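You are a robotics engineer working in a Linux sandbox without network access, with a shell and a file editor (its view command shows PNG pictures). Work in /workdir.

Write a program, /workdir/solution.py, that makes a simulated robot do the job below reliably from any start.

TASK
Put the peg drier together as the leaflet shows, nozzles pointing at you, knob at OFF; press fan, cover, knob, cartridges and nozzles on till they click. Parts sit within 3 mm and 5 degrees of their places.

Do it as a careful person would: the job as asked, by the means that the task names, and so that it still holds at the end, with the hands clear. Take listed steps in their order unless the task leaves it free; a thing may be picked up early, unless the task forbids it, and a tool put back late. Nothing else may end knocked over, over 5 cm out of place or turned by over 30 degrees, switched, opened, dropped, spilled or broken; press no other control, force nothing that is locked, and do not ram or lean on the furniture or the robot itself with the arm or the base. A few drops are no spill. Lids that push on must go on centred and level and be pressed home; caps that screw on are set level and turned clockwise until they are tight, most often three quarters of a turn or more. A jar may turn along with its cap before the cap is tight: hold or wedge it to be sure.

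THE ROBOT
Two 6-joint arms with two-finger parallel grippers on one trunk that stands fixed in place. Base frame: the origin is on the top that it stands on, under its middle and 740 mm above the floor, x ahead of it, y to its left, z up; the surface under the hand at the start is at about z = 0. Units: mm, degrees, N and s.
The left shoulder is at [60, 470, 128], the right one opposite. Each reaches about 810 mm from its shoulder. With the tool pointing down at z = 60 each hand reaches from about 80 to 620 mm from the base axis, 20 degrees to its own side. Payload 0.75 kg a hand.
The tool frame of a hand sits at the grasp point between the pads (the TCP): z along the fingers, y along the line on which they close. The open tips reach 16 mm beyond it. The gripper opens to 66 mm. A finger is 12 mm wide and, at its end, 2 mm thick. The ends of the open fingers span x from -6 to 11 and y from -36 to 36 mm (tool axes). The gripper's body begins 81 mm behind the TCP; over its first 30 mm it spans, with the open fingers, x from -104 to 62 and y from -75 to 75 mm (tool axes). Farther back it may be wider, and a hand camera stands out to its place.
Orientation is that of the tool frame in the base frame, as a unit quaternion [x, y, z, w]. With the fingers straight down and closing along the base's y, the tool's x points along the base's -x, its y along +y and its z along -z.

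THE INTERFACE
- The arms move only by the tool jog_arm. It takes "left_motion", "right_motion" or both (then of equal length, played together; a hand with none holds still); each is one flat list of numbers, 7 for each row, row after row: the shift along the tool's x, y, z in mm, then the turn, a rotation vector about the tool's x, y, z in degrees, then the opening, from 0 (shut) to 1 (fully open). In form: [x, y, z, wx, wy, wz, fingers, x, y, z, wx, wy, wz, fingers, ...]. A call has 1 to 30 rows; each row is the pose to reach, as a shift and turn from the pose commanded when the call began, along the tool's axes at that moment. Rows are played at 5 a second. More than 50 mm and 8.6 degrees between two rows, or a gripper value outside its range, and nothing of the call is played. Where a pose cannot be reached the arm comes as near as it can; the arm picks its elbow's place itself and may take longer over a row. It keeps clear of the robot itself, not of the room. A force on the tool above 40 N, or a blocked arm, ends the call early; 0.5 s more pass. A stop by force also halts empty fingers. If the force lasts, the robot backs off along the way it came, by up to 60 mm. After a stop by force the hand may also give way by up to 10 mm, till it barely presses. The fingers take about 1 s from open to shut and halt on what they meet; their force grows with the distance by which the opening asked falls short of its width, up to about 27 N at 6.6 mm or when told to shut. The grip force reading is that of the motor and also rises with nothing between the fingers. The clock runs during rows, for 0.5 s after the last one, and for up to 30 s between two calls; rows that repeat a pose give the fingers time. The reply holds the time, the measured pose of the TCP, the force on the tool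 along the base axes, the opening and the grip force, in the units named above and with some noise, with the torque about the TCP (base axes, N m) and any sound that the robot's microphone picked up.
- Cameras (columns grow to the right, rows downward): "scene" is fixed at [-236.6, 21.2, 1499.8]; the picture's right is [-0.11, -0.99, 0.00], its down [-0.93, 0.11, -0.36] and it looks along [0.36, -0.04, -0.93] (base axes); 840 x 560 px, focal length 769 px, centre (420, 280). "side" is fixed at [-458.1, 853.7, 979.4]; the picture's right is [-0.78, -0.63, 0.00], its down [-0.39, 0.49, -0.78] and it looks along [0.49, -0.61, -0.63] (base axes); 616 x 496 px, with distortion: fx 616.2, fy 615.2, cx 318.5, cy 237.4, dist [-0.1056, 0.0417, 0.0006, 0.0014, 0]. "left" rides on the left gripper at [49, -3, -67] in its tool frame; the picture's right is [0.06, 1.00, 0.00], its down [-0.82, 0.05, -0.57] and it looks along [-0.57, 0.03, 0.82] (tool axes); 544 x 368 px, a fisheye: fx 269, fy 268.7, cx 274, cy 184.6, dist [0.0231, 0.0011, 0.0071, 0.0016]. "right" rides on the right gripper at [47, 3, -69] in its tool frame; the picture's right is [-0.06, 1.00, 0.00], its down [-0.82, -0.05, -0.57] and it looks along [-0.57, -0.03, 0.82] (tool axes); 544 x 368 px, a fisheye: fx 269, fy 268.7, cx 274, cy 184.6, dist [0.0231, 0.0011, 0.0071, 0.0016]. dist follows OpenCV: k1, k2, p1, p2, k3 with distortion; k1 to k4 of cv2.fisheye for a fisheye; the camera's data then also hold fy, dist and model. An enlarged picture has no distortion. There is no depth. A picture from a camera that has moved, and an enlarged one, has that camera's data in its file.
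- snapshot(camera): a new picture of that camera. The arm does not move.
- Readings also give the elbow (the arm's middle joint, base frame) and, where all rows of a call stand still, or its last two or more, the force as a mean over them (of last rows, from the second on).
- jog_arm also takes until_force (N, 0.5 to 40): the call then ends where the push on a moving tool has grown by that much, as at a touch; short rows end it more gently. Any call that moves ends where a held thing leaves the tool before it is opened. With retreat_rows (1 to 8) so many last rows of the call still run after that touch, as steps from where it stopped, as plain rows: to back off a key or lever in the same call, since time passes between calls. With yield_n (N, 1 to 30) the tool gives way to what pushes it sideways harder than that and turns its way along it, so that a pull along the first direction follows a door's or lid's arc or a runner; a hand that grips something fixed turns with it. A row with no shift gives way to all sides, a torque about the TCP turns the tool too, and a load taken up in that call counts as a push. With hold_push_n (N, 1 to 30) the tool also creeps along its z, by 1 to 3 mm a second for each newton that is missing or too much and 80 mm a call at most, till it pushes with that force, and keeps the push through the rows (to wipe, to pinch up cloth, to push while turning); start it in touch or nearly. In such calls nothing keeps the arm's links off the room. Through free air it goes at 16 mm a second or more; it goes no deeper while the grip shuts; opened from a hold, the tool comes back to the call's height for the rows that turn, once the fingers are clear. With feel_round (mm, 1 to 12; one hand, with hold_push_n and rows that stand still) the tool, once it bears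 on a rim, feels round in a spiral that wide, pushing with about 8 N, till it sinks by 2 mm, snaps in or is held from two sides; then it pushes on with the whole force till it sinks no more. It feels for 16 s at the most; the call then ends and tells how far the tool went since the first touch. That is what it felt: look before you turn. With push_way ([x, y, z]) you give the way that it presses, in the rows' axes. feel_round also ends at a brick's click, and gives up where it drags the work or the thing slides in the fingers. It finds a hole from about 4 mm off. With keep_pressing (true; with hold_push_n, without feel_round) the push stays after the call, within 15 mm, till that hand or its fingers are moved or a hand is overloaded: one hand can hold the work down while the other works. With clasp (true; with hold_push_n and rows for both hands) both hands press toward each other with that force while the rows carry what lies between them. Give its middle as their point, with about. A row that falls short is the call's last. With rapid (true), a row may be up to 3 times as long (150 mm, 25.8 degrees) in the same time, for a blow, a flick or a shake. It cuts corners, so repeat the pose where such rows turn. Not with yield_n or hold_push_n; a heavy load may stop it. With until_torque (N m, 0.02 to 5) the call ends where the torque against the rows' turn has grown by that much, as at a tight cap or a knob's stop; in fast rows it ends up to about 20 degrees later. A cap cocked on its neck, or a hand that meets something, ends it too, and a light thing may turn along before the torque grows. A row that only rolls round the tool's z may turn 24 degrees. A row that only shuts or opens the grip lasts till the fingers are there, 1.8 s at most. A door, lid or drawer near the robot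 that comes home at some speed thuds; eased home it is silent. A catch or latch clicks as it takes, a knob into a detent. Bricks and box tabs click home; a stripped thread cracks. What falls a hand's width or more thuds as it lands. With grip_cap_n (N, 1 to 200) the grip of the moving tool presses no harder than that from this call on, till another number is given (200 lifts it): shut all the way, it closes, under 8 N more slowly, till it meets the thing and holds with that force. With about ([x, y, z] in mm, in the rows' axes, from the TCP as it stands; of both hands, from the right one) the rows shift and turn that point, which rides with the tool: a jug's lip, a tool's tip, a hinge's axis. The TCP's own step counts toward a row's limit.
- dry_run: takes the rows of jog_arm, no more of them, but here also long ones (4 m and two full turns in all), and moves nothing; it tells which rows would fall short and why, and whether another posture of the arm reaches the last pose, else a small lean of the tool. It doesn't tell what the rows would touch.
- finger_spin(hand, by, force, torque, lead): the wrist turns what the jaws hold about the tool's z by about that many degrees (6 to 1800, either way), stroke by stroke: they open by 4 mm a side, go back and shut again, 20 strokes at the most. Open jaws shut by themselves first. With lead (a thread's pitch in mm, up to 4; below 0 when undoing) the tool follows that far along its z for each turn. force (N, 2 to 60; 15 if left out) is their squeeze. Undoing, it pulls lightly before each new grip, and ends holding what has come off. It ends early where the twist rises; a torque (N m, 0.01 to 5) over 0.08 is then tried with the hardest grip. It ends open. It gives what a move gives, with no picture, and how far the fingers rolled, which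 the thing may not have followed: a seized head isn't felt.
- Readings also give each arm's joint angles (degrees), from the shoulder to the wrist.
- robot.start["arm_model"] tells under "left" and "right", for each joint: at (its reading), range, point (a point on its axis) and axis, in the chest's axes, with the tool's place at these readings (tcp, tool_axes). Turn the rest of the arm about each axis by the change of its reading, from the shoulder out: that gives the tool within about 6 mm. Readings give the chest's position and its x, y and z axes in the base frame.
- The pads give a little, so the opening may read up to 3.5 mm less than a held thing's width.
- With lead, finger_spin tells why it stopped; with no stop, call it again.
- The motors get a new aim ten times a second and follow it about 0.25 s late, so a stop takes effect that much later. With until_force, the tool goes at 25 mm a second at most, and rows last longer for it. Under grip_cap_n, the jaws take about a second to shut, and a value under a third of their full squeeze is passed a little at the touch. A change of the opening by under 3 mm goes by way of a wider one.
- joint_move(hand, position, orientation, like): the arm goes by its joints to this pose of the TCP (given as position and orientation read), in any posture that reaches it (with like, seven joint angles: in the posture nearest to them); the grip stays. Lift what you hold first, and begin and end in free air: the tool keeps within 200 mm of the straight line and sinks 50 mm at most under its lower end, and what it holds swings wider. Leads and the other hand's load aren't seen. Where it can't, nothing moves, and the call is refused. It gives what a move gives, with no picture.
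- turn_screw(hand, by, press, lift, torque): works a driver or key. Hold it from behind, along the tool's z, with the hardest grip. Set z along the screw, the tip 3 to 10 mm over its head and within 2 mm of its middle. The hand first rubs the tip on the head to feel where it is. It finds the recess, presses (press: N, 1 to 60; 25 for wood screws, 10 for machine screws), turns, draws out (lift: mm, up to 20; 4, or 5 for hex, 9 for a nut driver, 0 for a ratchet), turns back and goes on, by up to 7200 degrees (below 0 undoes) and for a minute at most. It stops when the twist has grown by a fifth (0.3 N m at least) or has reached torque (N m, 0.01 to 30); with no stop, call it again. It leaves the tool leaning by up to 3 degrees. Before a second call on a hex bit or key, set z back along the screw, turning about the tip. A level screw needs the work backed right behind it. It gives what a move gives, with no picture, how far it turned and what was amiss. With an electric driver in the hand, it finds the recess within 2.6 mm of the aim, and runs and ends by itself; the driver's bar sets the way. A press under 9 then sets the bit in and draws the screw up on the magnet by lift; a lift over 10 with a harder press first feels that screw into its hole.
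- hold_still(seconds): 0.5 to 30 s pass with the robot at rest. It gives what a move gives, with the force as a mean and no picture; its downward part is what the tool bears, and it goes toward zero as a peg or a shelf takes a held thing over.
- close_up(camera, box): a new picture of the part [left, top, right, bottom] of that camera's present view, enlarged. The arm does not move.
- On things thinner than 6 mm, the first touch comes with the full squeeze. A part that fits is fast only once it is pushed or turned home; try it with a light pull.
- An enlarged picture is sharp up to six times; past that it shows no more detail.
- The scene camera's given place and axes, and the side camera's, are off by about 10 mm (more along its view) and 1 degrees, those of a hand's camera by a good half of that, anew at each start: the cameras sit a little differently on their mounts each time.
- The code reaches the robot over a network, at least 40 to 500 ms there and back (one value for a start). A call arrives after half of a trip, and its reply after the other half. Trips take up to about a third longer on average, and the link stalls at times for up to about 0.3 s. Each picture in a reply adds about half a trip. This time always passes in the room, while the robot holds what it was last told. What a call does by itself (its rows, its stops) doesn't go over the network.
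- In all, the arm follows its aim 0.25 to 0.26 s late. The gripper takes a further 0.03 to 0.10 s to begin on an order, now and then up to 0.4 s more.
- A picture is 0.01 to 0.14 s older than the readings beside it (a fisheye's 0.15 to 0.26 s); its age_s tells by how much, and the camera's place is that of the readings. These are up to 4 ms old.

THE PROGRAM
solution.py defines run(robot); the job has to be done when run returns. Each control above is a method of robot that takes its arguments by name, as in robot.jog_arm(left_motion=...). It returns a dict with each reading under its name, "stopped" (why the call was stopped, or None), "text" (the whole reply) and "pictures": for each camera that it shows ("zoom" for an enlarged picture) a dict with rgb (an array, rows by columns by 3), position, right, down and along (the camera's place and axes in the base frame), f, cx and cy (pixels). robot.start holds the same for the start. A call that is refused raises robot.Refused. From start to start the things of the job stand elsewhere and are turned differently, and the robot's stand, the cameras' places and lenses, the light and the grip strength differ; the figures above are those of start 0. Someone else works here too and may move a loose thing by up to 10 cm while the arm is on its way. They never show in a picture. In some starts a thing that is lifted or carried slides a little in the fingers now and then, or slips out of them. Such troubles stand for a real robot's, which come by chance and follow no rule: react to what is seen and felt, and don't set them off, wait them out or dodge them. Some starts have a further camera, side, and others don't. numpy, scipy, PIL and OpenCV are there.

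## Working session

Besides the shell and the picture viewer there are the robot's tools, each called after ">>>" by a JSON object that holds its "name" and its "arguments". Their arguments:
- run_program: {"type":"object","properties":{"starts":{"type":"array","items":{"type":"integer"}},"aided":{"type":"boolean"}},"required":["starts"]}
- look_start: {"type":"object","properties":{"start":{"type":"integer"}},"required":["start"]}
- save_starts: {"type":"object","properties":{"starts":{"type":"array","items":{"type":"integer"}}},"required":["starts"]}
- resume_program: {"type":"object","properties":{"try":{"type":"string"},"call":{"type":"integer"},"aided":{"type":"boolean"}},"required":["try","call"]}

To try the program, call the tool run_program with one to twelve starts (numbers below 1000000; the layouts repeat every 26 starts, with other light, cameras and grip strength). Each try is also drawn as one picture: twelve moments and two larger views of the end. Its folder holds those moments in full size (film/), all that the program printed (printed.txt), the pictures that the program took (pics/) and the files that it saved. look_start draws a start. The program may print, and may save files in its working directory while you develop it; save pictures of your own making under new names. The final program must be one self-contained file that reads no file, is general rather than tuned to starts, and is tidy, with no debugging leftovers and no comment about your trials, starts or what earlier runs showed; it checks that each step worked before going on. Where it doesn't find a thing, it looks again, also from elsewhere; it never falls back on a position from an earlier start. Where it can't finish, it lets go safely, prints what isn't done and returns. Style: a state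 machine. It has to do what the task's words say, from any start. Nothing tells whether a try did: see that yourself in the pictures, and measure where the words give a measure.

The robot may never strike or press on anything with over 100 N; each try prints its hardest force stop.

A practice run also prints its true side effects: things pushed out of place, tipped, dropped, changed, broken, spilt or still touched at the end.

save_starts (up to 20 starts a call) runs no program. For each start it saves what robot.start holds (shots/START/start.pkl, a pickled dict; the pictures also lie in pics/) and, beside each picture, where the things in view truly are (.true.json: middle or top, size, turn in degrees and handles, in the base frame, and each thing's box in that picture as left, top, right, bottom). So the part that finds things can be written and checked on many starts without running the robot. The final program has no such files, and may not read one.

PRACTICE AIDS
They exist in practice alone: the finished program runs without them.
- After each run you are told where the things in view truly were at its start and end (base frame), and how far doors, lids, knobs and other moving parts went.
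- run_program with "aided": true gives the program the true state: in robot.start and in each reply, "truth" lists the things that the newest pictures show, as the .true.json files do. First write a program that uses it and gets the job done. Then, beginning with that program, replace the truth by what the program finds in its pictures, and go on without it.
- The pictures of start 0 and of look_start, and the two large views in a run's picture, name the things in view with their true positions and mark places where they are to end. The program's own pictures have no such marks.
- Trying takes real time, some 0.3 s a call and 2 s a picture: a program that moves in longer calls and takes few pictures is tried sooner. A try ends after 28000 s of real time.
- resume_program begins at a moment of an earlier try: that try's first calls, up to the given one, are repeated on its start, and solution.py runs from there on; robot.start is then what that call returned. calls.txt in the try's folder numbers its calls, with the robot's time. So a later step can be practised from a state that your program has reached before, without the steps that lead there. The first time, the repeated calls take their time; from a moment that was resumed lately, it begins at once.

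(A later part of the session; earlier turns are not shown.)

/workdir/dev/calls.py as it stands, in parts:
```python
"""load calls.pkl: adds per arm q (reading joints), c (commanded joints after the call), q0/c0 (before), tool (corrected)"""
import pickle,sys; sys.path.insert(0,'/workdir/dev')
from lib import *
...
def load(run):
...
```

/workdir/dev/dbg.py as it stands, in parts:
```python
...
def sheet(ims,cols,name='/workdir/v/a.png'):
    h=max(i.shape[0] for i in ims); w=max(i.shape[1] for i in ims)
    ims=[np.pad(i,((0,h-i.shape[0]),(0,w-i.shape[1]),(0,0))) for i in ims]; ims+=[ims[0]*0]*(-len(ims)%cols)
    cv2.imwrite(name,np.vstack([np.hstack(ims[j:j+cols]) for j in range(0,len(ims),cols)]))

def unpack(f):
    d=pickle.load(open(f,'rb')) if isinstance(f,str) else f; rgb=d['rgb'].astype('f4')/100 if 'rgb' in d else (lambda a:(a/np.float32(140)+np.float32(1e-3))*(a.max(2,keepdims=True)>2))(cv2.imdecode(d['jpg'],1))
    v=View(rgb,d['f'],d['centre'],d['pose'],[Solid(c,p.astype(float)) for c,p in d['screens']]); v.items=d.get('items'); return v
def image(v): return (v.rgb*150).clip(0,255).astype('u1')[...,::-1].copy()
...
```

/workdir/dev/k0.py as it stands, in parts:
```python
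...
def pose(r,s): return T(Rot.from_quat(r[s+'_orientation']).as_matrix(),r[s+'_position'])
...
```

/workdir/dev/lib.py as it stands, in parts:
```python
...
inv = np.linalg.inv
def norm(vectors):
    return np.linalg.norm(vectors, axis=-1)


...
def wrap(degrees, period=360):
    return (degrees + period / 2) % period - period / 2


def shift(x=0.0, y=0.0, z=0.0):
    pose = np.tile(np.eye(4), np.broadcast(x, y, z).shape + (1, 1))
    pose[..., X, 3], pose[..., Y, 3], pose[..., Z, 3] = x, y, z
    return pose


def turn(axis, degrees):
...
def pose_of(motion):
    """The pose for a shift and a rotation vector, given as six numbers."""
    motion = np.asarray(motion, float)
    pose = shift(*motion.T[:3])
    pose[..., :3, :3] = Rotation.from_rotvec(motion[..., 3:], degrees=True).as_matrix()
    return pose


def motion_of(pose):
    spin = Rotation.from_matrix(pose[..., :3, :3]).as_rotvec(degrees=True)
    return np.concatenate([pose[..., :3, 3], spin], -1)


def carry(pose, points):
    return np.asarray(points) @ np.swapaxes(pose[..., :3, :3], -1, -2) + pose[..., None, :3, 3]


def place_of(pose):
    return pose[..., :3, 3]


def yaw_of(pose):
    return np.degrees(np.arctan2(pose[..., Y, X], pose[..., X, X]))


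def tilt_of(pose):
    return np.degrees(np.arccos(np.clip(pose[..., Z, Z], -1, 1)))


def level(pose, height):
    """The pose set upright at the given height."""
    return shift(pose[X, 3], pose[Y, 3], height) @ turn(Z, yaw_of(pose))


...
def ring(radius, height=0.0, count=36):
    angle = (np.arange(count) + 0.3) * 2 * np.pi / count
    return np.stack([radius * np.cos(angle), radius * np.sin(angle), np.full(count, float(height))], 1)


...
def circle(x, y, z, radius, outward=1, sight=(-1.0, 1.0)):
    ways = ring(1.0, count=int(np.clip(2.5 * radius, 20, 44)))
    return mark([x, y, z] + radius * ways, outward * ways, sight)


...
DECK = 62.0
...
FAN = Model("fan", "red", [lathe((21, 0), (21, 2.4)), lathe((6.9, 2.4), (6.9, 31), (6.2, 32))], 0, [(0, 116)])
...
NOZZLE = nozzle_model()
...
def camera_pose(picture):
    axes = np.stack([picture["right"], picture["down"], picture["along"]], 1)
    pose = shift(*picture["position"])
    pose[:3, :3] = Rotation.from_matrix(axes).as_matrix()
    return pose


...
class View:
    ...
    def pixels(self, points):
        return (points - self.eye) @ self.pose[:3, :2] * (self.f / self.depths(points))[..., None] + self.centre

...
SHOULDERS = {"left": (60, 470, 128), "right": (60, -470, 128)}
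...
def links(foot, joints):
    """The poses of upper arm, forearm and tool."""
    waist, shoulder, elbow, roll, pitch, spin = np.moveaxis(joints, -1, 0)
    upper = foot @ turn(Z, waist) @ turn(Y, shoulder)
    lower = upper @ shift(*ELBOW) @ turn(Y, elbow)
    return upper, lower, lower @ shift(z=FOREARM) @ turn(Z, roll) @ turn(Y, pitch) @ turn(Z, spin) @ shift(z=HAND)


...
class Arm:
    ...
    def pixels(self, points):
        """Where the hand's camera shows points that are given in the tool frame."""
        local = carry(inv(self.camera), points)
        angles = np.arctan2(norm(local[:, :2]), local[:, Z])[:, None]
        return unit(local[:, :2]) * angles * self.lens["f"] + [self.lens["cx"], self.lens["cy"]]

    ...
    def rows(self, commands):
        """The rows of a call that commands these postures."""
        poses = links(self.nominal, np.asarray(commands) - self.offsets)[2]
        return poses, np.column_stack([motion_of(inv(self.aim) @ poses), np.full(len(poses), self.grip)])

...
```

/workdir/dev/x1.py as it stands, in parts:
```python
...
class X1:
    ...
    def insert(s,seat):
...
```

```bash
cd /workdir && export OMP_NUM_THREADS=1 && cat > dev/ov.py <<'E'
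import sys,glob; sys.path.insert(0,'/workdir/dev')
from calls import *
from dbg import *
ims=[]
for spec in sys.argv[1:]:
    run,n=spec.split(':'); run='021_start'+run if '_' not in run else run; n=int(n); rows=load(run); r=rows[n+1]; f=glob.glob(f'/workdir/runs/{run}/fits/{n:04d}_*.pkl')[0]
    v=unpack(f); G=r['goal']; m=v.items[0][0]; P=v.items[0][1]; im=cv2.resize(image(v),None,fx=1,fy=1)
    def dots(p,c):
        for q in v.pixels(p): cv2.circle(im,(int(q[0]*16),int(q[1]*16)),16,c,-1,cv2.LINE_AA,4)
    W=level(G,DECK)
    if m in('fan','filter','cover'):
        dots(carry(W,ring(26.2,0,60)),(0,255,0)); dots(carry(W,ring(4,-7.5,12)),(0,255,255)); dots(carry(W,ring(23,-7,60)),(255,0,255))
    if m=='fan': dots(carry(P,ring(6.2,32,24)),(255,255,0)); dots(carry(P,ring(21,2.4,24)),(255,255,0))
    cv2.putText(im,spec,(4,16),0,.5,(0,255,255),1,cv2.LINE_AA); ims.append(im)
sheet(ims,3)
E
ls runs/021_start14/fits | grep jpg | awk -F_ '$1>=560 && $1<=620' | tr '\n' ' '; python dev/ov.py 14:342 14:374 14:569 14:89 11:733 2:85
```

```text
0569_fit_held_fan.jpg 0570_measure_base_base.jpg 0586_fit_held_fan.jpg 0603_check_fan.jpg 0605_sight_filter.jpg 0614_fit_held_filter.jpg 0615_measure_base_base.jpg Traceback (most recent call last):
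  File "/workdir/dev/ov.py", line 6, in <module>
    run,n=spec.split(':'); run='021_start'+run if '_' not in run else run; n=int(n); rows=load(run); r=rows[n+1]; f=glob.glob(f'/workdir/runs/{run}/fits/{n:04d}_*.pkl')[0]
                                                                                                                    ~~~~~~~~~~~~~~~~~~~~~~~~~~~~~~~~~~~~~~~~~~~~~~~~~~~~^^^
IndexError: list index out of range
```

```bash
cd /workdir && export OMP_NUM_THREADS=1 && python dev/ov.py 14:342 14:374 14:586 14:89 11:733 14:569
```

```text
(no output)
```

View /workdir/v/a.png

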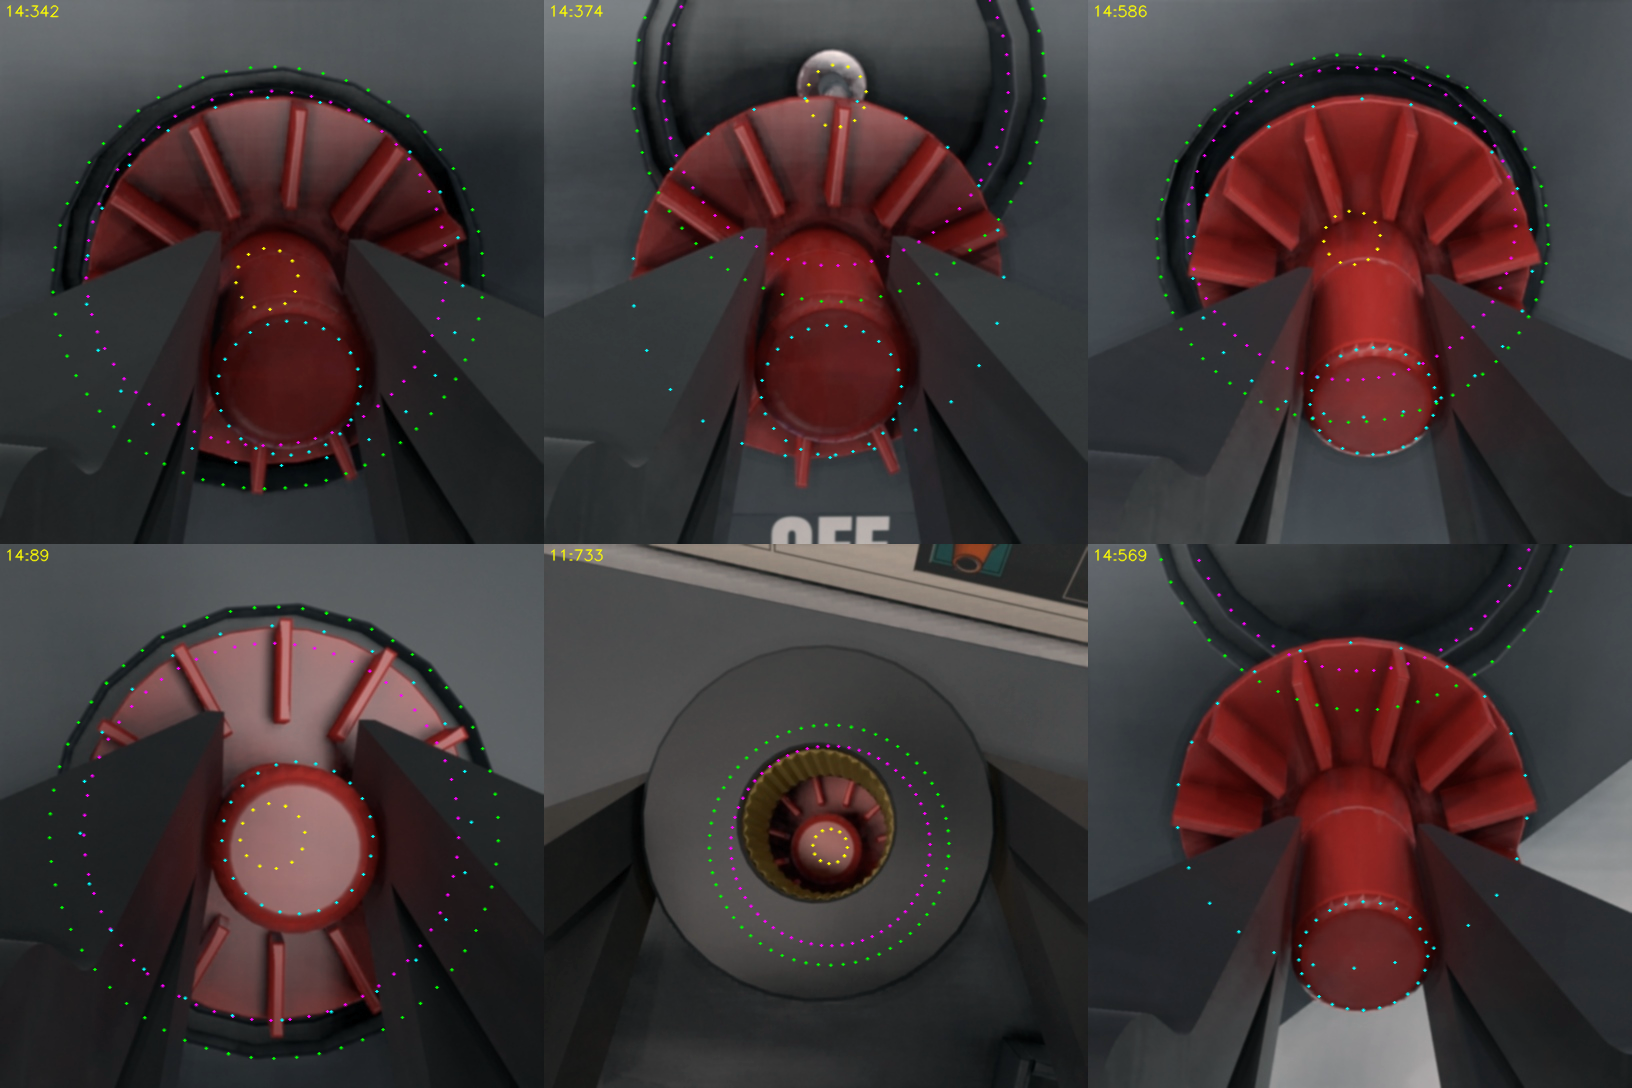

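```bash
cd /workdir && export OMP_NUM_THREADS=1 && python - <<'E'
import sys; sys.path.insert(0,'dev')
from calls import *
rows=load('021_start14')
for n in [326,327,330,331,332,333,334,336,340,341,344,349,359,371,572,575,580,586,590,595,600,602,603,610,700,rows[-1]['n']]:
    r=rows[n-1]; a=r['arms']['left']; T=[t for t in r['reply'].get('truth',[]) if t['name']=='fan wheel']
    b=carry(a['tool']@a['grasp'],[FAN.middle])[0] if a['held']=='fan' else None
    print(n,r['name'][:4],r['state'],T and (T[0]['centre'],T[0]['size'],T[0]['yaw'],T[0]['tilt']),b,place_of(r['goal']) if r['goal'] is not None else '')
E
```

```text
326 jog_ pick ([453.0, 481.0, 61.0], [42.0, 42.0, 32.0], 148.0, 0) [456.15 480.17  61.49] [455. 480.   0.]
327 jog_ line_up ([222.0, -28.0, 100.0], [42.0, 42.0, 32.0], 49.0, 1) [223.52 -27.76  99.47] [243.29 -33.22  42.  ]
330 jog_ line_up ([245.0, -33.0, 92.0], [42.0, 42.0, 32.0], 49.0, 1) [244.93 -32.04  92.78] [243.56 -32.81  42.43]
331 jog_ enter ([244.0, -34.0, 87.0], [42.0, 42.0, 32.0], 48.0, 1) [243.59 -33.25  87.69] [243.56 -32.81  42.43]
332 jog_ enter ([243.0, -33.0, 81.0], [42.0, 42.0, 32.0], 48.0, 1) [243.05 -32.05  81.99] [243.56 -32.81  42.43]
333 jog_ enter ([242.0, -35.0, 77.0], [42.0, 42.0, 32.0], 49.0, 2) [242.19 -33.86  77.91] [243.56 -32.81  42.43]
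334 jog_ enter ([243.0, -34.0, 75.0], [42.0, 42.0, 32.0], 49.0, 1) [243.12 -32.98  75.68] [243.56 -32.81  42.43]
336 jog_ enter ([243.0, -34.0, 73.0], [42.0, 42.0, 32.0], 49.0, 1) [243.02 -32.83  73.57] [243.56 -32.81  42.43]
340 jog_ enter ([244.0, -34.0, 70.0], [42.0, 42.0, 32.0], 48.0, 1) [243.55 -33.4   70.38] [243.56 -32.81  42.43]
341 jog_ enter ([244.0, -33.0, 85.0], [42.0, 42.0, 32.0], 48.0, 1) [243.39 -32.16  85.27] [243.56 -32.81  42.43]
344 jog_ enter ([243.0, -34.0, 78.0], [42.0, 42.0, 32.0], 47.0, 1) [243.3  -32.36  79.44] [243.56 -32.81  42.43]
349 jog_ enter ([243.0, -33.0, 70.0], [42.0, 42.0, 32.0], 47.0, 2) [243.45 -31.74  71.13] [243.56 -32.81  42.43]
359 jog_ enter ([245.0, -35.0, 72.0], [42.0, 42.0, 32.0], 46.0, 1) [244.35 -33.66  73.34] [243.56 -32.81  42.43]
371 jog_ enter ([243.0, -35.0, 70.0], [42.0, 42.0, 32.0], 46.0, 2) [242.96 -33.78  70.88] [243.56 -32.81  42.43]
572 jog_ enter ([242.0, -32.0, 85.0], [42.0, 42.0, 32.0], 117.0, 1) [242.2  -33.57  86.16] [242.68 -33.59  41.88]
575 jog_ enter ([242.0, -31.0, 72.0], [42.0, 42.0, 32.0], 117.0, 1) [242.85 -32.3   73.27] [242.68 -33.59  41.88]
580 jog_ enter ([243.0, -36.0, 73.0], [42.0, 42.0, 32.0], 117.0, 0) [243.72 -37.09  73.93] [242.68 -33.59  41.88]
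586 clos enter ([240.0, -31.0, 84.0], [42.0, 42.0, 32.0], 117.0, 2) [240.61 -32.1   85.15] [242.68 -33.59  41.88]
590 jog_ enter ([242.0, -32.0, 71.0], [42.0, 42.0, 32.0], 117.0, 2) [242.88 -33.5   72.54] [242.68 -33.59  41.88]
595 jog_ enter ([241.0, -34.0, 65.0], [42.0, 42.0, 32.0], 117.0, 2) [241.79 -34.6   67.16] [242.68 -33.59  41.88]
600 jog_ check ([241.0, -33.0, 58.0], [42.0, 42.0, 32.0], 117.0, 2) [241.36 -34.55  60.04] [242.68 -33.59  41.88]
602 jog_ check ([240.0, -33.0, 58.0], [42.0, 42.0, 32.0], 117.0, 0) None [242.68 -33.59  41.88]
603 clos check ([240.0, -33.0, 58.0], [42.0, 42.0, 32.0], 117.0, 0) None [242.68 -33.59  41.88]
610 jog_ pick ([240.0, -33.0, 58.0], [42.0, 42.0, 32.0], 117.0, 0) None [242.68 -33.59  41.88]
700 jog_ enter ([240.0, -33.0, 58.0], [42.0, 42.0, 32.0], 117.0, 0) None [202.94  31.45  61.95]
1294 join inspect ([240.0, -33.0, 58.0], [42.0, 42.0, 32.0], 117.0, 0) None [167.12  98.75 187.59]
```

```bash
cd /workdir && export OMP_NUM_THREADS=1 && python - <<'E'
import sys,glob; sys.path.insert(0,'dev')
from calls import *
from dbg import *
rows=load('021_start14')
for n in [328,329,342,351,374,375,569,570,586]:
    v=unpack(glob.glob(f'runs/021_start14/fits/{n:04d}_*.pkl')[0]); m,P=v.items[0]; r=rows[n]; a=r['arms']['left']; j=rows[n-1]['arms']['left']
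    print(n,m,place_of(P),'tilt',tilt_of(P).round(2),'eye',v.eye,'axis',v.pose[:3,2],'f',round(v.f),v.centre,'tool@grasp',place_of(j['tool']@a['grasp']), 'goal',place_of(r['goal']))
print(a['cal'][0],motion_of(a['cal'][1]))
E
```

```text
328 fan [225.55 -27.87  84.38] tilt 1.01 eye [257.21 -25.61 205.46] axis [-0.4   0.01 -0.92] f 1105 [253.1 478.9] tool@grasp [222.62 -26.71  83.96] goal [243.29 -33.22  42.  ]
329 base [199.06 -26.02  62.38] tilt 0.08 eye [257.31 -25.71 205.46] axis [-0.4   0.01 -0.92] f 277 [267.1 353.7] tool@grasp [222.62 -26.71  83.96] goal [243.56 -32.81  42.43]
342 fan [246.56 -33.3   70.73] tilt 0.79 eye [278.99 -30.96 190.88] axis [-0.41  0.01 -0.91] f 1083 [262.4 459.3] tool@grasp [243.59 -32.04  69.99] goal [243.56 -32.81  42.43]
351 fan [247.92 -33.57  70.06] tilt 0.14 eye [281.86 -32.75 189.84] axis [-0.42  0.02 -0.91] f 1075 [262.5 455.9] tool@grasp [244.94 -32.53  69.79] goal [243.56 -32.81  42.43]
374 fan [226.88 -26.71  84.49] tilt 0.83 eye [262.03 -26.07 203.92] axis [-0.42  0.03 -0.9 ] f 1067 [262.5 452.5] tool@grasp [224.15 -25.65  84.57] goal [243.29 -33.22  42.  ]
375 base [198.98 -26.05  62.48] tilt 0.09 eye [262.03 -26.08 203.62] axis [-0.43  0.03 -0.9 ] f 274 [268.1 354.4] tool@grasp [224.15 -25.65  84.57] goal [243.48 -32.85  42.53]
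569 fan [261.96 -59.83  82.  ] tilt 1.62 eye [228.3  -24.35 194.38] axis [ 0.38 -0.44 -0.81] f 981 [250.8 478.7] tool@grasp [261.11 -61.2   82.27] goal [243.29 -33.22  42.  ]
570 base [198.15 -26.81  61.78] tilt 0.12 eye [228.4  -24.36 194.28] axis [ 0.38 -0.44 -0.81] f 244 [265.2 372.3] tool@grasp [261.11 -61.2   82.27] goal [242.68 -33.59  41.88]
586 fan [241.4  -30.75  70.46] tilt 0.5 eye [205.44   5.35 180.97] axis [ 0.4  -0.44 -0.8 ] f 947 [261.3 466.3] tool@grasp [240.44 -31.8   70.02] goal [242.68 -33.59  41.88]
[ 0.12 -0.26 -0.16 -1.02 -0.7  -2.79] [ -4.23   3.92 -13.65  -0.29   0.94   0.4 ]
```

```bash
cd /workdir && export OMP_NUM_THREADS=1 && ls runs/021_start14/pics | head -8; ls runs/021_start14/pics | wc -l; python - <<'E'
import sys,glob,json; sys.path.insert(0,'dev')
from calls import *
for N in (14,11,22):
    rows=load(f'021_start{N}'); st=pickle.load(open(f'shots/{N}/start.pkl','rb'))
    def rd(rep,s):
        P=shift(*rep[f'{s}_position']); P[:3,:3]=Rotation.from_quat(rep[f'{s}_orientation']).as_matrix(); return P
    B={s:inv(rd(st,s))@camera_pose(st['pictures'][s]) for s in SHOULDERS}
    print(N,{s:place_of(b) for s,b in B.items()})
    fs=sorted(glob.glob(f'runs/021_start{N}/pics/*.json')); k=0
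    if N==14: print(fs[20],open(fs[20]).read()[:600]); print(rows[341]['name'],rows[341]['reply'].keys())
E
```

```text
000_left.json
000_left.png
000_right.json
000_right.png
000_scene.json
000_scene.png
000_side.json
000_side.png
376
14 {'left': array([ 45.53,  -3.22, -68.39]), 'right': array([ 45.87,   2.61, -68.26])}
runs/021_start14/pics/045_zoom.json {"position": [288.6, -27.2, 368.5], "right": [0.4795, -0.8677, -0.1318], "down": [-0.7594, -0.4855, 0.4331], "along": [-0.4397, -0.1076, -0.8916], "f": 397.8, "cx": 258.7, "cy": 398.6, "age_s": 0.226}
close_up dict_keys(['stopped', '4.03 times; it has an f, cx and cy of its own', 'truth'])
11 {'left': array([ 45.77,  -2.41, -68.48]), 'right': array([ 46.06,   3.19, -68.36])}
22 {'left': array([ 48.24,  -2.69, -68.67]), 'right': array([ 47.93,   2.71, -68.05])}
```

```bash
cd /workdir && export OMP_NUM_THREADS=1 && python - <<'E'
import sys,glob,json; sys.path.insert(0,'dev')
from calls import *
for N in (14,11,22):
    rows=load(f'021_start{N}')
    def rd(rep,s):
        P=shift(*rep[f'{s}_position']); P[:3,:3]=Rotation.from_quat(rep[f'{s}_orientation']).as_matrix(); return P
    st=pickle.load(open(f'shots/{N}/start.pkl','rb'))
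    for s in SHOULDERS:
        print(N,s,'start(shots)',motion_of(inv(rd(st,s))@camera_pose(st['pictures'][s])),'start(run)',motion_of(inv(rd(st,s))@camera_pose(json.load(open(f'runs/021_start{N}/pics/000_{s}.json')))))
    fs=sorted(glob.glob(f'runs/021_start{N}/pics/*zoom.json')); cl=[r for r in rows if r['name']=='close_up']; print(len(fs),len(cl),fs[:2])
    out={s:[] for s in SHOULDERS}
    for f,r in zip(fs,cl):
        s=r['args']['camera']
        if s not in SHOULDERS: continue
        j=next(q for q in rows[r['n']-1::-1] if 'left_position' in q['reply'])
        out[s].append(motion_of(inv(rd(j['reply'],s))@camera_pose(json.load(open(f)))))
    for s in out: print('  ',s,len(out[s]),np.median(out[s],0),np.percentile(out[s],84,0)-np.percentile(out[s],16,0)); 
    print(np.array(out['left'])[[0,1,2,8,9,10,20,21]])
E
```

```text
14 left start(shots) [ 45.53  -3.22 -68.39 -28.11 -26.54  83.57] start(run) [ 45.53  -3.22 -68.39 -28.11 -26.54  83.57]
14 right start(shots) [ 45.87   2.61 -68.26 -26.85 -28.64  90.13] start(run) [ 45.87   2.61 -68.26 -26.85 -28.64  90.13]
184 184 ['runs/021_start14/pics/008_zoom.json', 'runs/021_start14/pics/009_zoom.json']
   left 83 [ 47.32  -7.31 -89.93 -24.39 -19.8   54.93] [390.08 336.31 942.05  71.38  84.27 266.09]
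   right 65 [-10.4  -10.87   7.87 -30.34  27.08 -62.27] [262.62 139.51 188.53  38.24  81.11 236.87]
[[  46.7    -3.96  -66.38  -28.    -26.4    83.53]
 [  46.55   -4.34  -68.43  -27.96  -26.29   83.67]
 [  45.78   -3.33  -69.33  -27.96  -26.55   83.82]
 [  46.38   -4.14  -68.39  -27.96  -26.47   83.66]
 [  46.29   -4.13  -68.21  -27.96  -26.46   83.66]
 [ 168.59   -3.28  -49.84  -40.55  -40.54  158.74]
 [  84.15   19.15  -30.19  -29.78  -28.2    85.53]
 [ 196.71  105.89 -160.74  -68.36  -61.51   55.43]]
11 left start(shots) [ 45.77  -2.41 -68.48 -28.13 -26.55  83.64] start(run) [ 45.77  -2.41 -68.48 -28.13 -26.55  83.64]
11 right start(shots) [ 46.06   3.19 -68.36 -26.95 -28.62  90.27] start(run) [ 46.06   3.19 -68.36 -26.95 -28.62  90.27]
284 284 ['runs/021_start11/pics/007_zoom.json', 'runs/021_start11/pics/008_zoom.json']
   left 112 [ 26.2   -3.77 -81.78 -26.13 -17.74 -27.74] [140.44 227.03 143.82  48.98  77.7  212.78]
   right 136 [ 48.87 -51.01 -91.54 -15.41 -11.09  39.14] [283.65 352.91 506.75  57.97  71.41 214.44]
[[ 46.17  -3.74 -67.35 -28.14 -26.47  83.6 ]
 [ 46.84  -3.92 -67.81 -27.97 -26.4   83.69]
 [ 46.9   -3.8  -68.35 -28.07 -26.38  83.68]
 [ 47.    -4.39 -68.16 -28.09 -26.49  83.68]
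 [ 47.1   -4.45 -68.09 -28.08 -26.49  83.69]
 [ 47.5   -4.15 -68.76 -27.96 -26.45  83.71]
 [ 62.27  63.79 -41.78  -3.41 -16.38 -56.9 ]
 [ 41.18  15.69 -39.42  -3.67 -16.35 -56.88]]
22 left start(shots) [ 48.24  -2.69 -68.67 -28.08 -26.51  83.59] start(run) [ 48.24  -2.69 -68.67 -28.08 -26.51  83.59]
22 right start(shots) [ 47.93   2.71 -68.05 -26.8  -28.52  90.19] start(run) [ 47.93   2.71 -68.05 -26.8  -28.52  90.19]
149 149 ['runs/021_start22/pics/009_zoom.json', 'runs/021_start22/pics/010_zoom.json']
   left 33 [ 46.95  -2.51 -68.6  -28.1  -26.4   83.65] [1.75 1.4  1.06 0.12 0.14 0.16]
   right 80 [ 46.88   2.96 -68.52 -26.89 -28.53  90.22] [1.58 1.31 0.9  0.16 0.12 0.13]
[[ 46.5   -1.9  -68.6  -28.18 -26.37  83.55]
 [ 47.59  -2.14 -67.91 -28.04 -26.34  83.79]
 [ 47.87  -2.96 -68.71 -28.07 -26.5   83.59]
 [ 46.17  -2.16 -68.89 -28.07 -26.37  83.7 ]
 [ 46.3   -2.13 -68.83 -28.07 -26.36  83.69]
 [ 47.16  -2.51 -71.04 -28.16 -26.07  83.65]
 [ 47.39  -3.56 -69.37 -28.   -26.49  83.6 ]
 [ 48.15  -2.76 -68.32 -28.09 -26.36  83.72]]
```

```bash
cd /workdir && export OMP_NUM_THREADS=1 && cat > dev/camdiff.py <<'E'
import sys,glob,json; sys.path.insert(0,'/workdir/dev')
from calls import *
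def rd(rep,s):
    P=shift(*rep[f'{s}_position']); P[:3,:3]=Rotation.from_quat(rep[f'{s}_orientation']).as_matrix(); return P
def table(run):
    rows=load(run); fs=sorted(glob.glob(f'/workdir/runs/{run}/pics/*zoom.json'),key=lambda f:int(f.split('/')[-1].split('_')[0])); cl=[r for r in rows if r['name']=='close_up']
    out={s:[] for s in SHOULDERS}
    for f,r in zip(fs,cl):
        s=r['args']['camera']
        if s not in SHOULDERS: continue
        j=next(q for q in rows[r['n']-1::-1] if 'left_position' in q['reply'])
        out[s].append(dict(n=r['n'],T=rd(j['reply'],s),C=camera_pose(json.load(open(f))),a=np.array(j['reply'][f'{s}_joint angles']),st=r['state'],q=j['arms'][s]['q']))
    return out
if __name__=='__main__':
    np.set_printoptions(precision=1)
    s=sys.argv[2]; t=table(sys.argv[1])[s]; B=pose_of(np.median([motion_of(inv(o['T'])@o['C']) for o in t],0)); print(motion_of(B))
    for o in t[int(sys.argv[3]):int(sys.argv[4])]:
        L=o['C']@inv(B); q=o['a'][[0,1,3,4,5,6]]*[-1,1,1,-1,1,-1]; K=links(shift(*SHOULDERS[s]),q)[2]
        print(o['n'],o['st'][:4],place_of(o['T']).round(0),'cam-read',place_of(L)-place_of(o['T']),'fk-read',place_of(K)-place_of(o['T']),'fk-cam',place_of(K)-place_of(L))
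E
python dev/camdiff.py 021_start14 left 0 50
```

```text
[ 46.8  -2.8 -68.4 -28.1 -26.5  83.6]
18 cali [169. -60. 232.] cam-read [ 1.2 -0.7 -1.9] fk-read [ 0.  -0.3 -0.4] fk-cam [-1.2  0.3  1.5]
20 cali [206.  24. 217.] cam-read [ 1.5 -0.1 -0.1] fk-read [ 0.1 -0.   0.3] fk-cam [-1.4  0.1  0.3]
22 cali [307.  56. 249.] cam-read [ 1.5 -0.4  0. ] fk-read [ 0.  -0.1 -0.4] fk-cam [-1.5  0.3 -0.4]
24 cali [216. 129. 231.] cam-read [ 1.4  0.1 -0.1] fk-read [-0.4  0.1 -0.6] fk-cam [-1.8  0.  -0.5]
27 cali [236.   6. 293.] cam-read [ 1.9 -0.4 -0.2] fk-read [ 0.7  0.2 -0.8] fk-cam [-1.2  0.6 -0.6]
29 cali [192.  20. 228.] cam-read [ 1.2  0.  -0.3] fk-read [ 0.3 -0.1 -0.4] fk-cam [-0.8 -0.2 -0.1]
31 cali [308.  90. 230.] cam-read [ 1.6 -0.8 -0.4] fk-read [-0.1 -0.2  0.2] fk-cam [-1.7  0.6  0.7]
65 appr [129. 327.  90.] cam-read [ 0.5  1.3 -0.4] fk-read [ 0.   0.1 -0.2] fk-cam [-0.5 -1.2  0.1]
74 line [285.   2. 111.] cam-read [ 1.4 -0.4 -0.2] fk-read [-0.5  0.3 -0.8] fk-cam [-1.9  0.6 -0.6]
75 line [285.   2. 111.] cam-read [ 1.4 -0.3 -0.4] fk-read [-0.5  0.3 -0.8] fk-cam [-1.9  0.6 -0.4]
89 ente [243. -28.  96.] cam-read [ 1.7 -0.7  0.4] fk-read [ 0.3 -0.2  0.5] fk-cam [-1.3  0.5  0. ]
98 ente [244. -28.  95.] cam-read [ 1.3 -0.5  0.6] fk-read [-0.1 -0.3  0.5] fk-cam [-1.4  0.2 -0.1]
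110 ente [243. -28.  98.] cam-read [ 1.3 -0.6  0.5] fk-read [-0.1 -0.2 -0.1] fk-cam [-1.4  0.4 -0.6]
123 line [283.   4. 112.] cam-read [ 1.1 -0.2 -0.5] fk-read [ 0.4  0.1 -0.3] fk-cam [-0.7  0.3  0.2]
124 line [283.   4. 112.] cam-read [ 1.1 -0.  -0.8] fk-read [ 0.4  0.1 -0.3] fk-cam [-0.6  0.2  0.5]
136 ente [243. -27.  97.] cam-read [ 1.9 -0.9  0.7] fk-read [-0.5  0.1 -0.6] fk-cam [-2.4  1.  -1.3]
147 ente [244. -27.  97.] cam-read [ 1.2 -0.8  0.3] fk-read [-0.5  0.  -0.7] fk-cam [-1.7  0.8 -1. ]
159 ente [243. -27.  96.] cam-read [ 1.3 -0.4  0.6] fk-read [-0.2 -0.2  0.5] fk-cam [-1.6  0.2 -0.2]
171 ente [242. -26.  95.] cam-read [ 1.7 -0.4  0.7] fk-read [ 0.3 -0.2 -0. ] fk-cam [-1.4  0.2 -0.8]
184 ente [243. -28.  98.] cam-read [ 1.4 -0.7  0.3] fk-read [ 0.1  0.  -0.5] fk-cam [-1.2  0.8 -0.8]
197 line [284.   5. 113.] cam-read [ 0.6  0.2 -0.9] fk-read [-0.6 -0.3  0.1] fk-cam [-1.2 -0.5  1. ]
198 line [284.   5. 113.] cam-read [ 0.6  0.3 -1.1] fk-read [-0.6 -0.3  0.1] fk-cam [-1.2 -0.6  1.2]
212 ente [245. -28.  95.] cam-read [ 1.4 -0.6  0.5] fk-read [-0.4 -0.1 -0.1] fk-cam [-1.8  0.5 -0.6]
221 ente [244. -28.  98.] cam-read [ 1.6 -0.4  0.6] fk-read [-0.2 -0.1 -0.2] fk-cam [-1.8  0.3 -0.8]
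232 ente [244. -29.  97.] cam-read [ 1.9 -1.   1.4] fk-read [-0.1 -0.   0.3] fk-cam [-2.   1.  -1.1]
244 ente [244. -28.  96.] cam-read [ 1.4 -0.7  0.6] fk-read [-0.4 -0.1  0.1] fk-cam [-1.8  0.6 -0.4]
256 ente [244. -27.  96.] cam-read [ 1.8 -0.6  0. ] fk-read [-0.2 -0.  -0.1] fk-cam [-2.   0.6 -0.1]
268 ente [245. -28.  98.] cam-read [ 1.2 -0.4  0.3] fk-read [ 0.   0.2 -0.3] fk-cam [-1.2  0.6 -0.5]
279 ente [243. -27.  97.] cam-read [ 1.3 -0.6  0.4] fk-read [-0.5  0.  -0.4] fk-cam [-1.8  0.6 -0.8]
307 set_ [455. 478.  73.] cam-read [ 1.4 -0.  -0. ] fk-read [-0.5  0.  -0.4] fk-cam [-1.9  0.  -0.4]
317 set_ [453. 452.  86.] cam-read [1.4 0.1 0.6] fk-read [-0.1  0.2 -0. ] fk-cam [-1.5  0.1 -0.7]
319 appr [454. 468.  92.] cam-read [ 1.7 -0.5  0. ] fk-read [ 0.1  0.2 -0.4] fk-cam [-1.6  0.7 -0.4]
328 line [223. -25. 112.] cam-read [ 1.6 -0.4  0.1] fk-read [ 0.  -0.1  0.2] fk-cam [-1.6  0.3  0.1]
329 line [223. -25. 112.] cam-read [ 1.7 -0.5  0.1] fk-read [ 0.  -0.1  0.2] fk-cam [-1.7  0.5  0.1]
342 ente [244. -30.  98.] cam-read [ 1.6 -0.4  0.5] fk-read [-0.  -0.1  0. ] fk-cam [-1.6  0.4 -0.4]
351 ente [246. -31.  98.] cam-read [ 1.6 -0.3  0. ] fk-read [0.  0.1 0.4] fk-cam [-1.6  0.4  0.4]
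361 ente [243. -30.  96.] cam-read [ 1.5 -0.7  0.6] fk-read [-0.1  0.1 -0.4] fk-cam [-1.6  0.8 -1. ]
374 line [226. -24. 112.] cam-read [ 1.4 -0.2 -0.3] fk-read [ 0.3 -0.2 -0.1] fk-cam [-1.2  0.1  0.3]
375 line [226. -24. 112.] cam-read [ 1.4 -0.2 -0.6] fk-read [ 0.3 -0.2 -0.1] fk-cam [-1.1  0.   0.6]
387 ente [245. -32.  97.] cam-read [ 1.4 -0.4  1.3] fk-read [-0.2 -0.1  0.1] fk-cam [-1.6  0.2 -1.2]
397 ente [245. -31.  97.] cam-read [ 1.6 -0.4  0.7] fk-read [-0.   0.  -0.1] fk-cam [-1.7  0.4 -0.9]
406 ente [245. -29.  97.] cam-read [ 1.6 -0.6  0.7] fk-read [ 0.6  0.2 -0.1] fk-cam [-1.   0.8 -0.7]
416 ente [244. -29.  97.] cam-read [ 1.6 -1.1  1.6] fk-read [-0.3 -0.2  0.1] fk-cam [-2.   0.8 -1.5]
431 ente [242. -31.  97.] cam-read [ 2.  -0.4  0.9] fk-read [ 0.3 -0.   0. ] fk-cam [-1.6  0.3 -0.8]
441 line [228. -25. 110.] cam-read [ 1.4 -0.4 -1.3] fk-read [-0.  -0.2 -0.2] fk-cam [-1.4  0.2  1.1]
442 line [228. -25. 110.] cam-read [ 1.3 -0.4 -1.5] fk-read [-0.  -0.2 -0.2] fk-cam [-1.3  0.2  1.3]
455 ente [245. -30.  99.] cam-read [ 1.6 -0.4  0.4] fk-read [-0.2  0.  -0.5] fk-cam [-1.8  0.5 -0.8]
465 ente [243. -30.  96.] cam-read [ 1.7 -0.7  0.5] fk-read [-0.  -0.  -0.1] fk-cam [-1.7  0.6 -0.6]
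476 ente [244. -29.  97.] cam-read [ 2.  -1.2  1.6] fk-read [ 0.3 -0.  -0.3] fk-cam [-1.7  1.1 -1.9]
485 ente [246. -32.  95.] cam-read [ 1.8 -0.8  0.2] fk-read [ 0.4 -0.2  0.1] fk-cam [-1.4  0.6 -0.1]
```

```bash
cd /workdir && export OMP_NUM_THREADS=1
python - <<'E'
import sys; sys.path.insert(0,'dev')
from calls import *
from itertools import groupby
np.set_printoptions(precision=1)
for run in ['14','25','2','11','22','17']:
    rows=load('021_start'+run); print('#',run)
    for i,r in enumerate(rows):
        if r['state']=='check' and rows[i-1]['state']=='press':
            s=[s for s,a in rows[i-1]['arms'].items() if a['held']]
            if not s or rows[i-1]['arms'][s[0]]['held']!='nozzle': continue
            s=s[0]; G=r['goal']; j=i-1
            while rows[j]['state'] in('press','enter'): j-=1
            k=i
            while rows[k]['state']=='check': k+=1
            def ty(q):
                c=carry(G,[NOZZLE.middle])[0]; T=[t for t in q['reply'].get('truth',[]) if t['name']=='air nozzle' and norm((t['centre']-c)[:2])<25]
                return wrap(T[0]['yaw']-yaw_of(G)).round(1) if T else None
            by=lambda q:wrap(yaw_of(q['arms'][s]['tool']@q['arms'][s]['grasp'])-yaw_of(G)).round(1)
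            p=next(m for m in range(j+1,i) if rows[m]['state']=='press'); T=rows[p]['arms'][s]['tool']; g=rows[p]['arms'][s]['grasp']
            yb=[t['yaw'] for t in r['reply']['truth'] if t['name']=='peg drier base']
            print(rows[j]['n'],s,'head',wrap(yaw_of(inv(g)@turn(Y,180))).round(),'lean',(180-tilt_of(T)).round(),'goal-base',yb and wrap(yaw_of(G)-yb[0]).round(1),'| true',ty(rows[j+1]),ty(rows[p]),ty(rows[i-1]),ty(rows[k-1]),'| believed',by(rows[j+1]),by(rows[p]),by(rows[i-1]))
E
for r in 14 25; do grep -E "nozzle" runs/021_start$r/log.txt | grep -E "fit|==" | tail -16 | cut -c1-110; done
```

```text
# 14
1140 right head 100.0 lean 13.0 goal-base 0.3 | true -5.3 -5.3 -5.3 -5.3 | believed 0.0 -0.1 -0.0
1176 right head -136.0 lean 24.0 goal-base 0.3 | true -0.3 -0.3 -0.3 -0.3 | believed -0.3 -0.1 -0.3
1211 right head -149.0 lean 32.0 goal-base 0.3 | true 3.7 3.7 3.7 2.7 | believed -0.4 -0.3 -0.2
1271 left head 73.0 lean 25.0 goal-base 0.3 | true None None None None | believed -0.1 -0.1 -0.1
# 25
1096 left head 75.0 lean 26.0 goal-base 1.1 | true -1.1 -2.1 -1.1 -1.1 | believed 0.1 -0.3 0.1
1136 right head 177.0 lean 42.0 goal-base 1.1 | true 4.9 4.9 5.9 5.9 | believed 0.3 -0.1 0.5
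1201 left head 76.0 lean 26.0 goal-base 1.1 | true -1.1 -1.1 -0.1 -0.1 | believed 0.0 0.3 0.5
1267 right head 74.0 lean 12.0 goal-base 1.1 | true None None None None | believed 0.1 0.0 0.2
# 2
1524 left head 74.0 lean 36.0 goal-base -0.4 | true None None None None | believed -0.2 0.0 0.2
1584 left head 74.0 lean 26.0 goal-base -0.4 | true -0.6 -0.6 -0.6 -0.6 | believed -0.0 -0.2 0.0
1622 right head 102.0 lean 13.0 goal-base -0.4 | true -3.6 -3.6 -3.6 -3.6 | believed 0.0 0.1 0.1
1657 right head -66.0 lean 1.0 goal-base -0.4 | true -0.6 -0.6 -0.6 -0.6 | believed -0.1 0.1 0.0
# 11
2164 left head 74.0 lean 36.0 goal-base 0.2 | true None None None None | believed -0.3 0.2 0.1
2201 right head 103.0 lean 27.0 goal-base 0.2 | true -2.2 -1.2 -2.2 -2.2 | believed 0.2 0.2 -0.2
2238 right head 178.0 lean 45.0 goal-base 0.2 | true -0.2 -1.2 -0.2 -3.2 | believed -0.0 -0.4 0.9
2279 right head 103.0 lean 12.0 goal-base 0.2 | true -3.2 -3.2 -3.2 -2.2 | believed -0.2 0.1 0.1
# 22
770 right head 178.0 lean 46.0 goal-base 0.0 | true None None None None | believed -0.3 0.4 0.7
830 left head 74.0 lean 12.0 goal-base 0.0 | true -2.0 -1.0 -1.0 -1.0 | believed -0.3 -0.1 -0.1
869 right head -105.0 lean 13.0 goal-base 0.0 | true -0.0 -0.0 -1.0 -1.0 | believed 0.1 -0.2 -0.4
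907 right head -104.0 lean 13.0 goal-base 0.0 | true -0.0 -0.0 -0.0 -0.0 | believed 0.0 0.1 0.0
# 17
1015 right head 76.0 lean 27.0 goal-base -0.2 | true 1.2 0.2 0.2 0.2 | believed 0.2 -0.2 0.1
1081 left head 91.0 lean 12.0 goal-base -0.2 | true 0.2 0.2 0.2 0.2 | believed 0.1 0.2 0.1
1119 right head -104.0 lean 1.0 goal-base -0.2 | true None None None None | believed 0.1 -0.2 -0.1
1188 left head -89.0 lean 1.0 goal-base -0.2 | true 2.2 2.2 2.2 2.2 | believed 0.2 0.2 0.3
    fit 1198_sight_nozzle a=0.95 [-1.15  2.58 -0.25 -0.09 -0.07 -3.15]
    fit 1207_fit_held_nozzle a=0.76 [-2.7  -0.42  0.92  0.37 -3.56  0.19]
    fit 1209_fit_held_nozzle a=0.76 [ 0.08 -0.21  0.02 -0.17  0.25 -0.04]
    fit 1230_check_nozzle a=0.94 [ 0.24  0.03  0.18  1.81 -1.65 -0.35]
    fit 1230_check_nozzle a=0.30 [-2.79 -0.1   0.78  3.16  2.26  2.08]
  == right nozzle [ 178. -402.   42.] tilt 0 lean -35 head 210.0 cost 5.0 table [440.   0.   0.] cpu 1.5
    fit 1233_sight_nozzle a=0.95 [-0.82  3.61  0.73 -0.17 -0.24 -1.67]
    fit 1243_fit_held_nozzle a=0.89 [-2.29 -0.7   2.06  0.01  1.82  1.43]
    fit 1253_sight_nozzle a=0.91 [ 1.77 -0.21 -0.82 -0.29 -0.18 -5.47]
  == left nozzle [436.   8.  42.] tilt 0 lean -25 head 75.0 cost -1.8 seat [-120.  -50.  125.] cpu 0.2
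    fit 1257_sight_nozzle a=0.95 [-1.2  -1.61  1.92  0.48  0.3   2.73]
    fit 1257_sight_nozzle a=0.95 [-0.43  2.81  1.9   0.46  0.34 -5.25]
    fit 1269_fit_held_nozzle a=0.83 [-1.55 -1.08 -0.13 -0.03 -0.2  -1.07]
    fit 1292_check_nozzle a=0.92 [-0.67 -0.48  1.11 -0.09  0.71 -0.22]
    fit 1292_check_nozzle a=0.34 [-0.95  1.95 -0.3   0.03  3.16 -0.85]
  == left nozzle [157. 101. 231.] tilt 1 lean -25 head 75.0 cost -1.8 seat [-120.  -50.  125.] cpu 0.0
    fit 1230_examine_nozzle a=0.73 [-0.29 -1.15 -4.45 -1.76 -2.88 -0.79]
    fit 1230_examine_nozzle a=0.73 [-0.34 -1.28 -4.77 -1.19 -4.67 -0.63]
    fit 1230_examine_nozzle a=0.73 [-0.47 -2.95 -4.65 -1.21 -6.37 -0.98]
    fit 1230_examine_nozzle a=0.73 [-0.16 -2.44 -4.63 -1.21 -7.29  0.05]
  == right nozzle [ 310. -468.   13.] tilt 84 lean -60 head 330.0 cost 10.8 table [155. -60.   0.] cpu 2.7
    fit 1232_sight_nozzle a=0.91 [-0.93  0.88 -2.79  1.76  2.71  1.37]
    fit 1232_sight_nozzle a=0.91 [-0.93  0.88 -2.79  1.76  2.71  1.37]
    fit 1242_fit_held_nozzle a=0.83 [ 1.85  0.4  -4.46 -0.17  0.79 -0.29]
    fit 1253_sight_nozzle a=0.76 [ 0.28 -1.84  1.29  0.18 -0.32 -3.12]
  == right nozzle [161. -52.  44.] tilt 0 lean -12 head 75.0 cost -2.2 seat [120. -50. 125.] cpu 0.3
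    fit 1255_sight_nozzle a=0.94 [ 1.35  0.22  0.49  0.08  0.24 -1.4 ]
    fit 1255_sight_nozzle a=0.94 [ 0.1  -0.31  0.49  0.08  0.23 -1.4 ]
    fit 1265_fit_held_nozzle a=0.94 [ 1.65  0.5   0.31 -0.08 -0.12 -0.75]
    fit 1287_check_nozzle a=0.98 [-0.24 -0.93  1.19 -0.26 -0.42 -0.14]
    fit 1287_check_nozzle a=0.17 [-0.67  1.87 -0.04  3.27  1.72 -4.67]
  == right nozzle [ 354. -162.  231.] tilt 1 lean -12 head 75.0 cost -2.2 seat [120. -50. 125.] cpu 0.0
```

```bash
cd /workdir && ls runs/021_start14/fits | grep jpg | awk -F_ '$1>=1120 && $1<=1232' | tr '\n' ' '; ls runs/021_start25/fits | grep jpg | awk -F_ '$1>=1118 && $1<=1160' | tr '\n' ' '; python - <<'E'
import cv2,numpy as np,glob
def g(run,a,b,w): return [f for f in sorted(glob.glob(f'runs/021_start{run}/fits/*_{w}_nozzle.jpg')) if a<=int(f.split('/')[-1][:4])<=b][-1]
fs=[g(r,a,b,w) for w in('sight','fit_held','check') for r,a,b in((14,1115,1160),(14,1196,1231),(25,1116,1160))]
ims=[cv2.resize(cv2.imread(f),(480,480),interpolation=cv2.INTER_AREA) for f in fs]
cv2.imwrite('v/a.png',np.vstack([np.hstack(ims[j:j+3]) for j in(0,3,6)]))
E
```

```text
1127_check_tube.jpg 1129_sight_nozzle.jpg 1138_fit_held_nozzle.jpg 1139_measure_seat_tube.jpg 1161_check_nozzle.jpg 1163_sight_nozzle.jpg 1172_fit_held_nozzle.jpg 1174_fit_held_nozzle.jpg 1175_measure_seat_tube.jpg 1196_check_nozzle.jpg 1198_sight_nozzle.jpg 1207_fit_held_nozzle.jpg 1209_fit_held_nozzle.jpg 1210_measure_seat_tube.jpg 1230_check_nozzle.jpg 1118_check_nozzle.jpg 1121_sight_nozzle.jpg 1123_sight_nozzle.jpg 1125_sight_nozzle.jpg 1134_fit_held_nozzle.jpg 1135_measure_seat_tube.jpg Traceback (most recent call last):
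  File "<stdin>", line 3, in <module>
  File "<stdin>", line 2, in g
IndexError: list index out of range
```

```bash
cd /workdir && python - <<'E'
import cv2,numpy as np,glob
def g(run,a,b,w): return [f for f in sorted(glob.glob(f'runs/021_start{run}/fits/*_{w}_nozzle.jpg')) if a<=int(f.split('/')[-1][:4])<=b][-1]
fs=[g(r,a,b,w) for w in('sight','fit_held','check') for r,a,b in((14,1115,1161),(14,1197,1231),(25,1120,1180))]; print(fs)
ims=[cv2.resize(cv2.imread(f),(480,480),interpolation=cv2.INTER_AREA) for f in fs]
cv2.imwrite('v/a.png',np.vstack([np.hstack(ims[j:j+3]) for j in(0,3,6)]))
E
```

```text
['runs/021_start14/fits/1129_sight_nozzle.jpg', 'runs/021_start14/fits/1198_sight_nozzle.jpg', 'runs/021_start25/fits/1163_sight_nozzle.jpg', 'runs/021_start14/fits/1138_fit_held_nozzle.jpg', 'runs/021_start14/fits/1209_fit_held_nozzle.jpg', 'runs/021_start25/fits/1174_fit_held_nozzle.jpg', 'runs/021_start14/fits/1161_check_nozzle.jpg', 'runs/021_start14/fits/1230_check_nozzle.jpg', 'runs/021_start25/fits/1161_check_nozzle.jpg']
```

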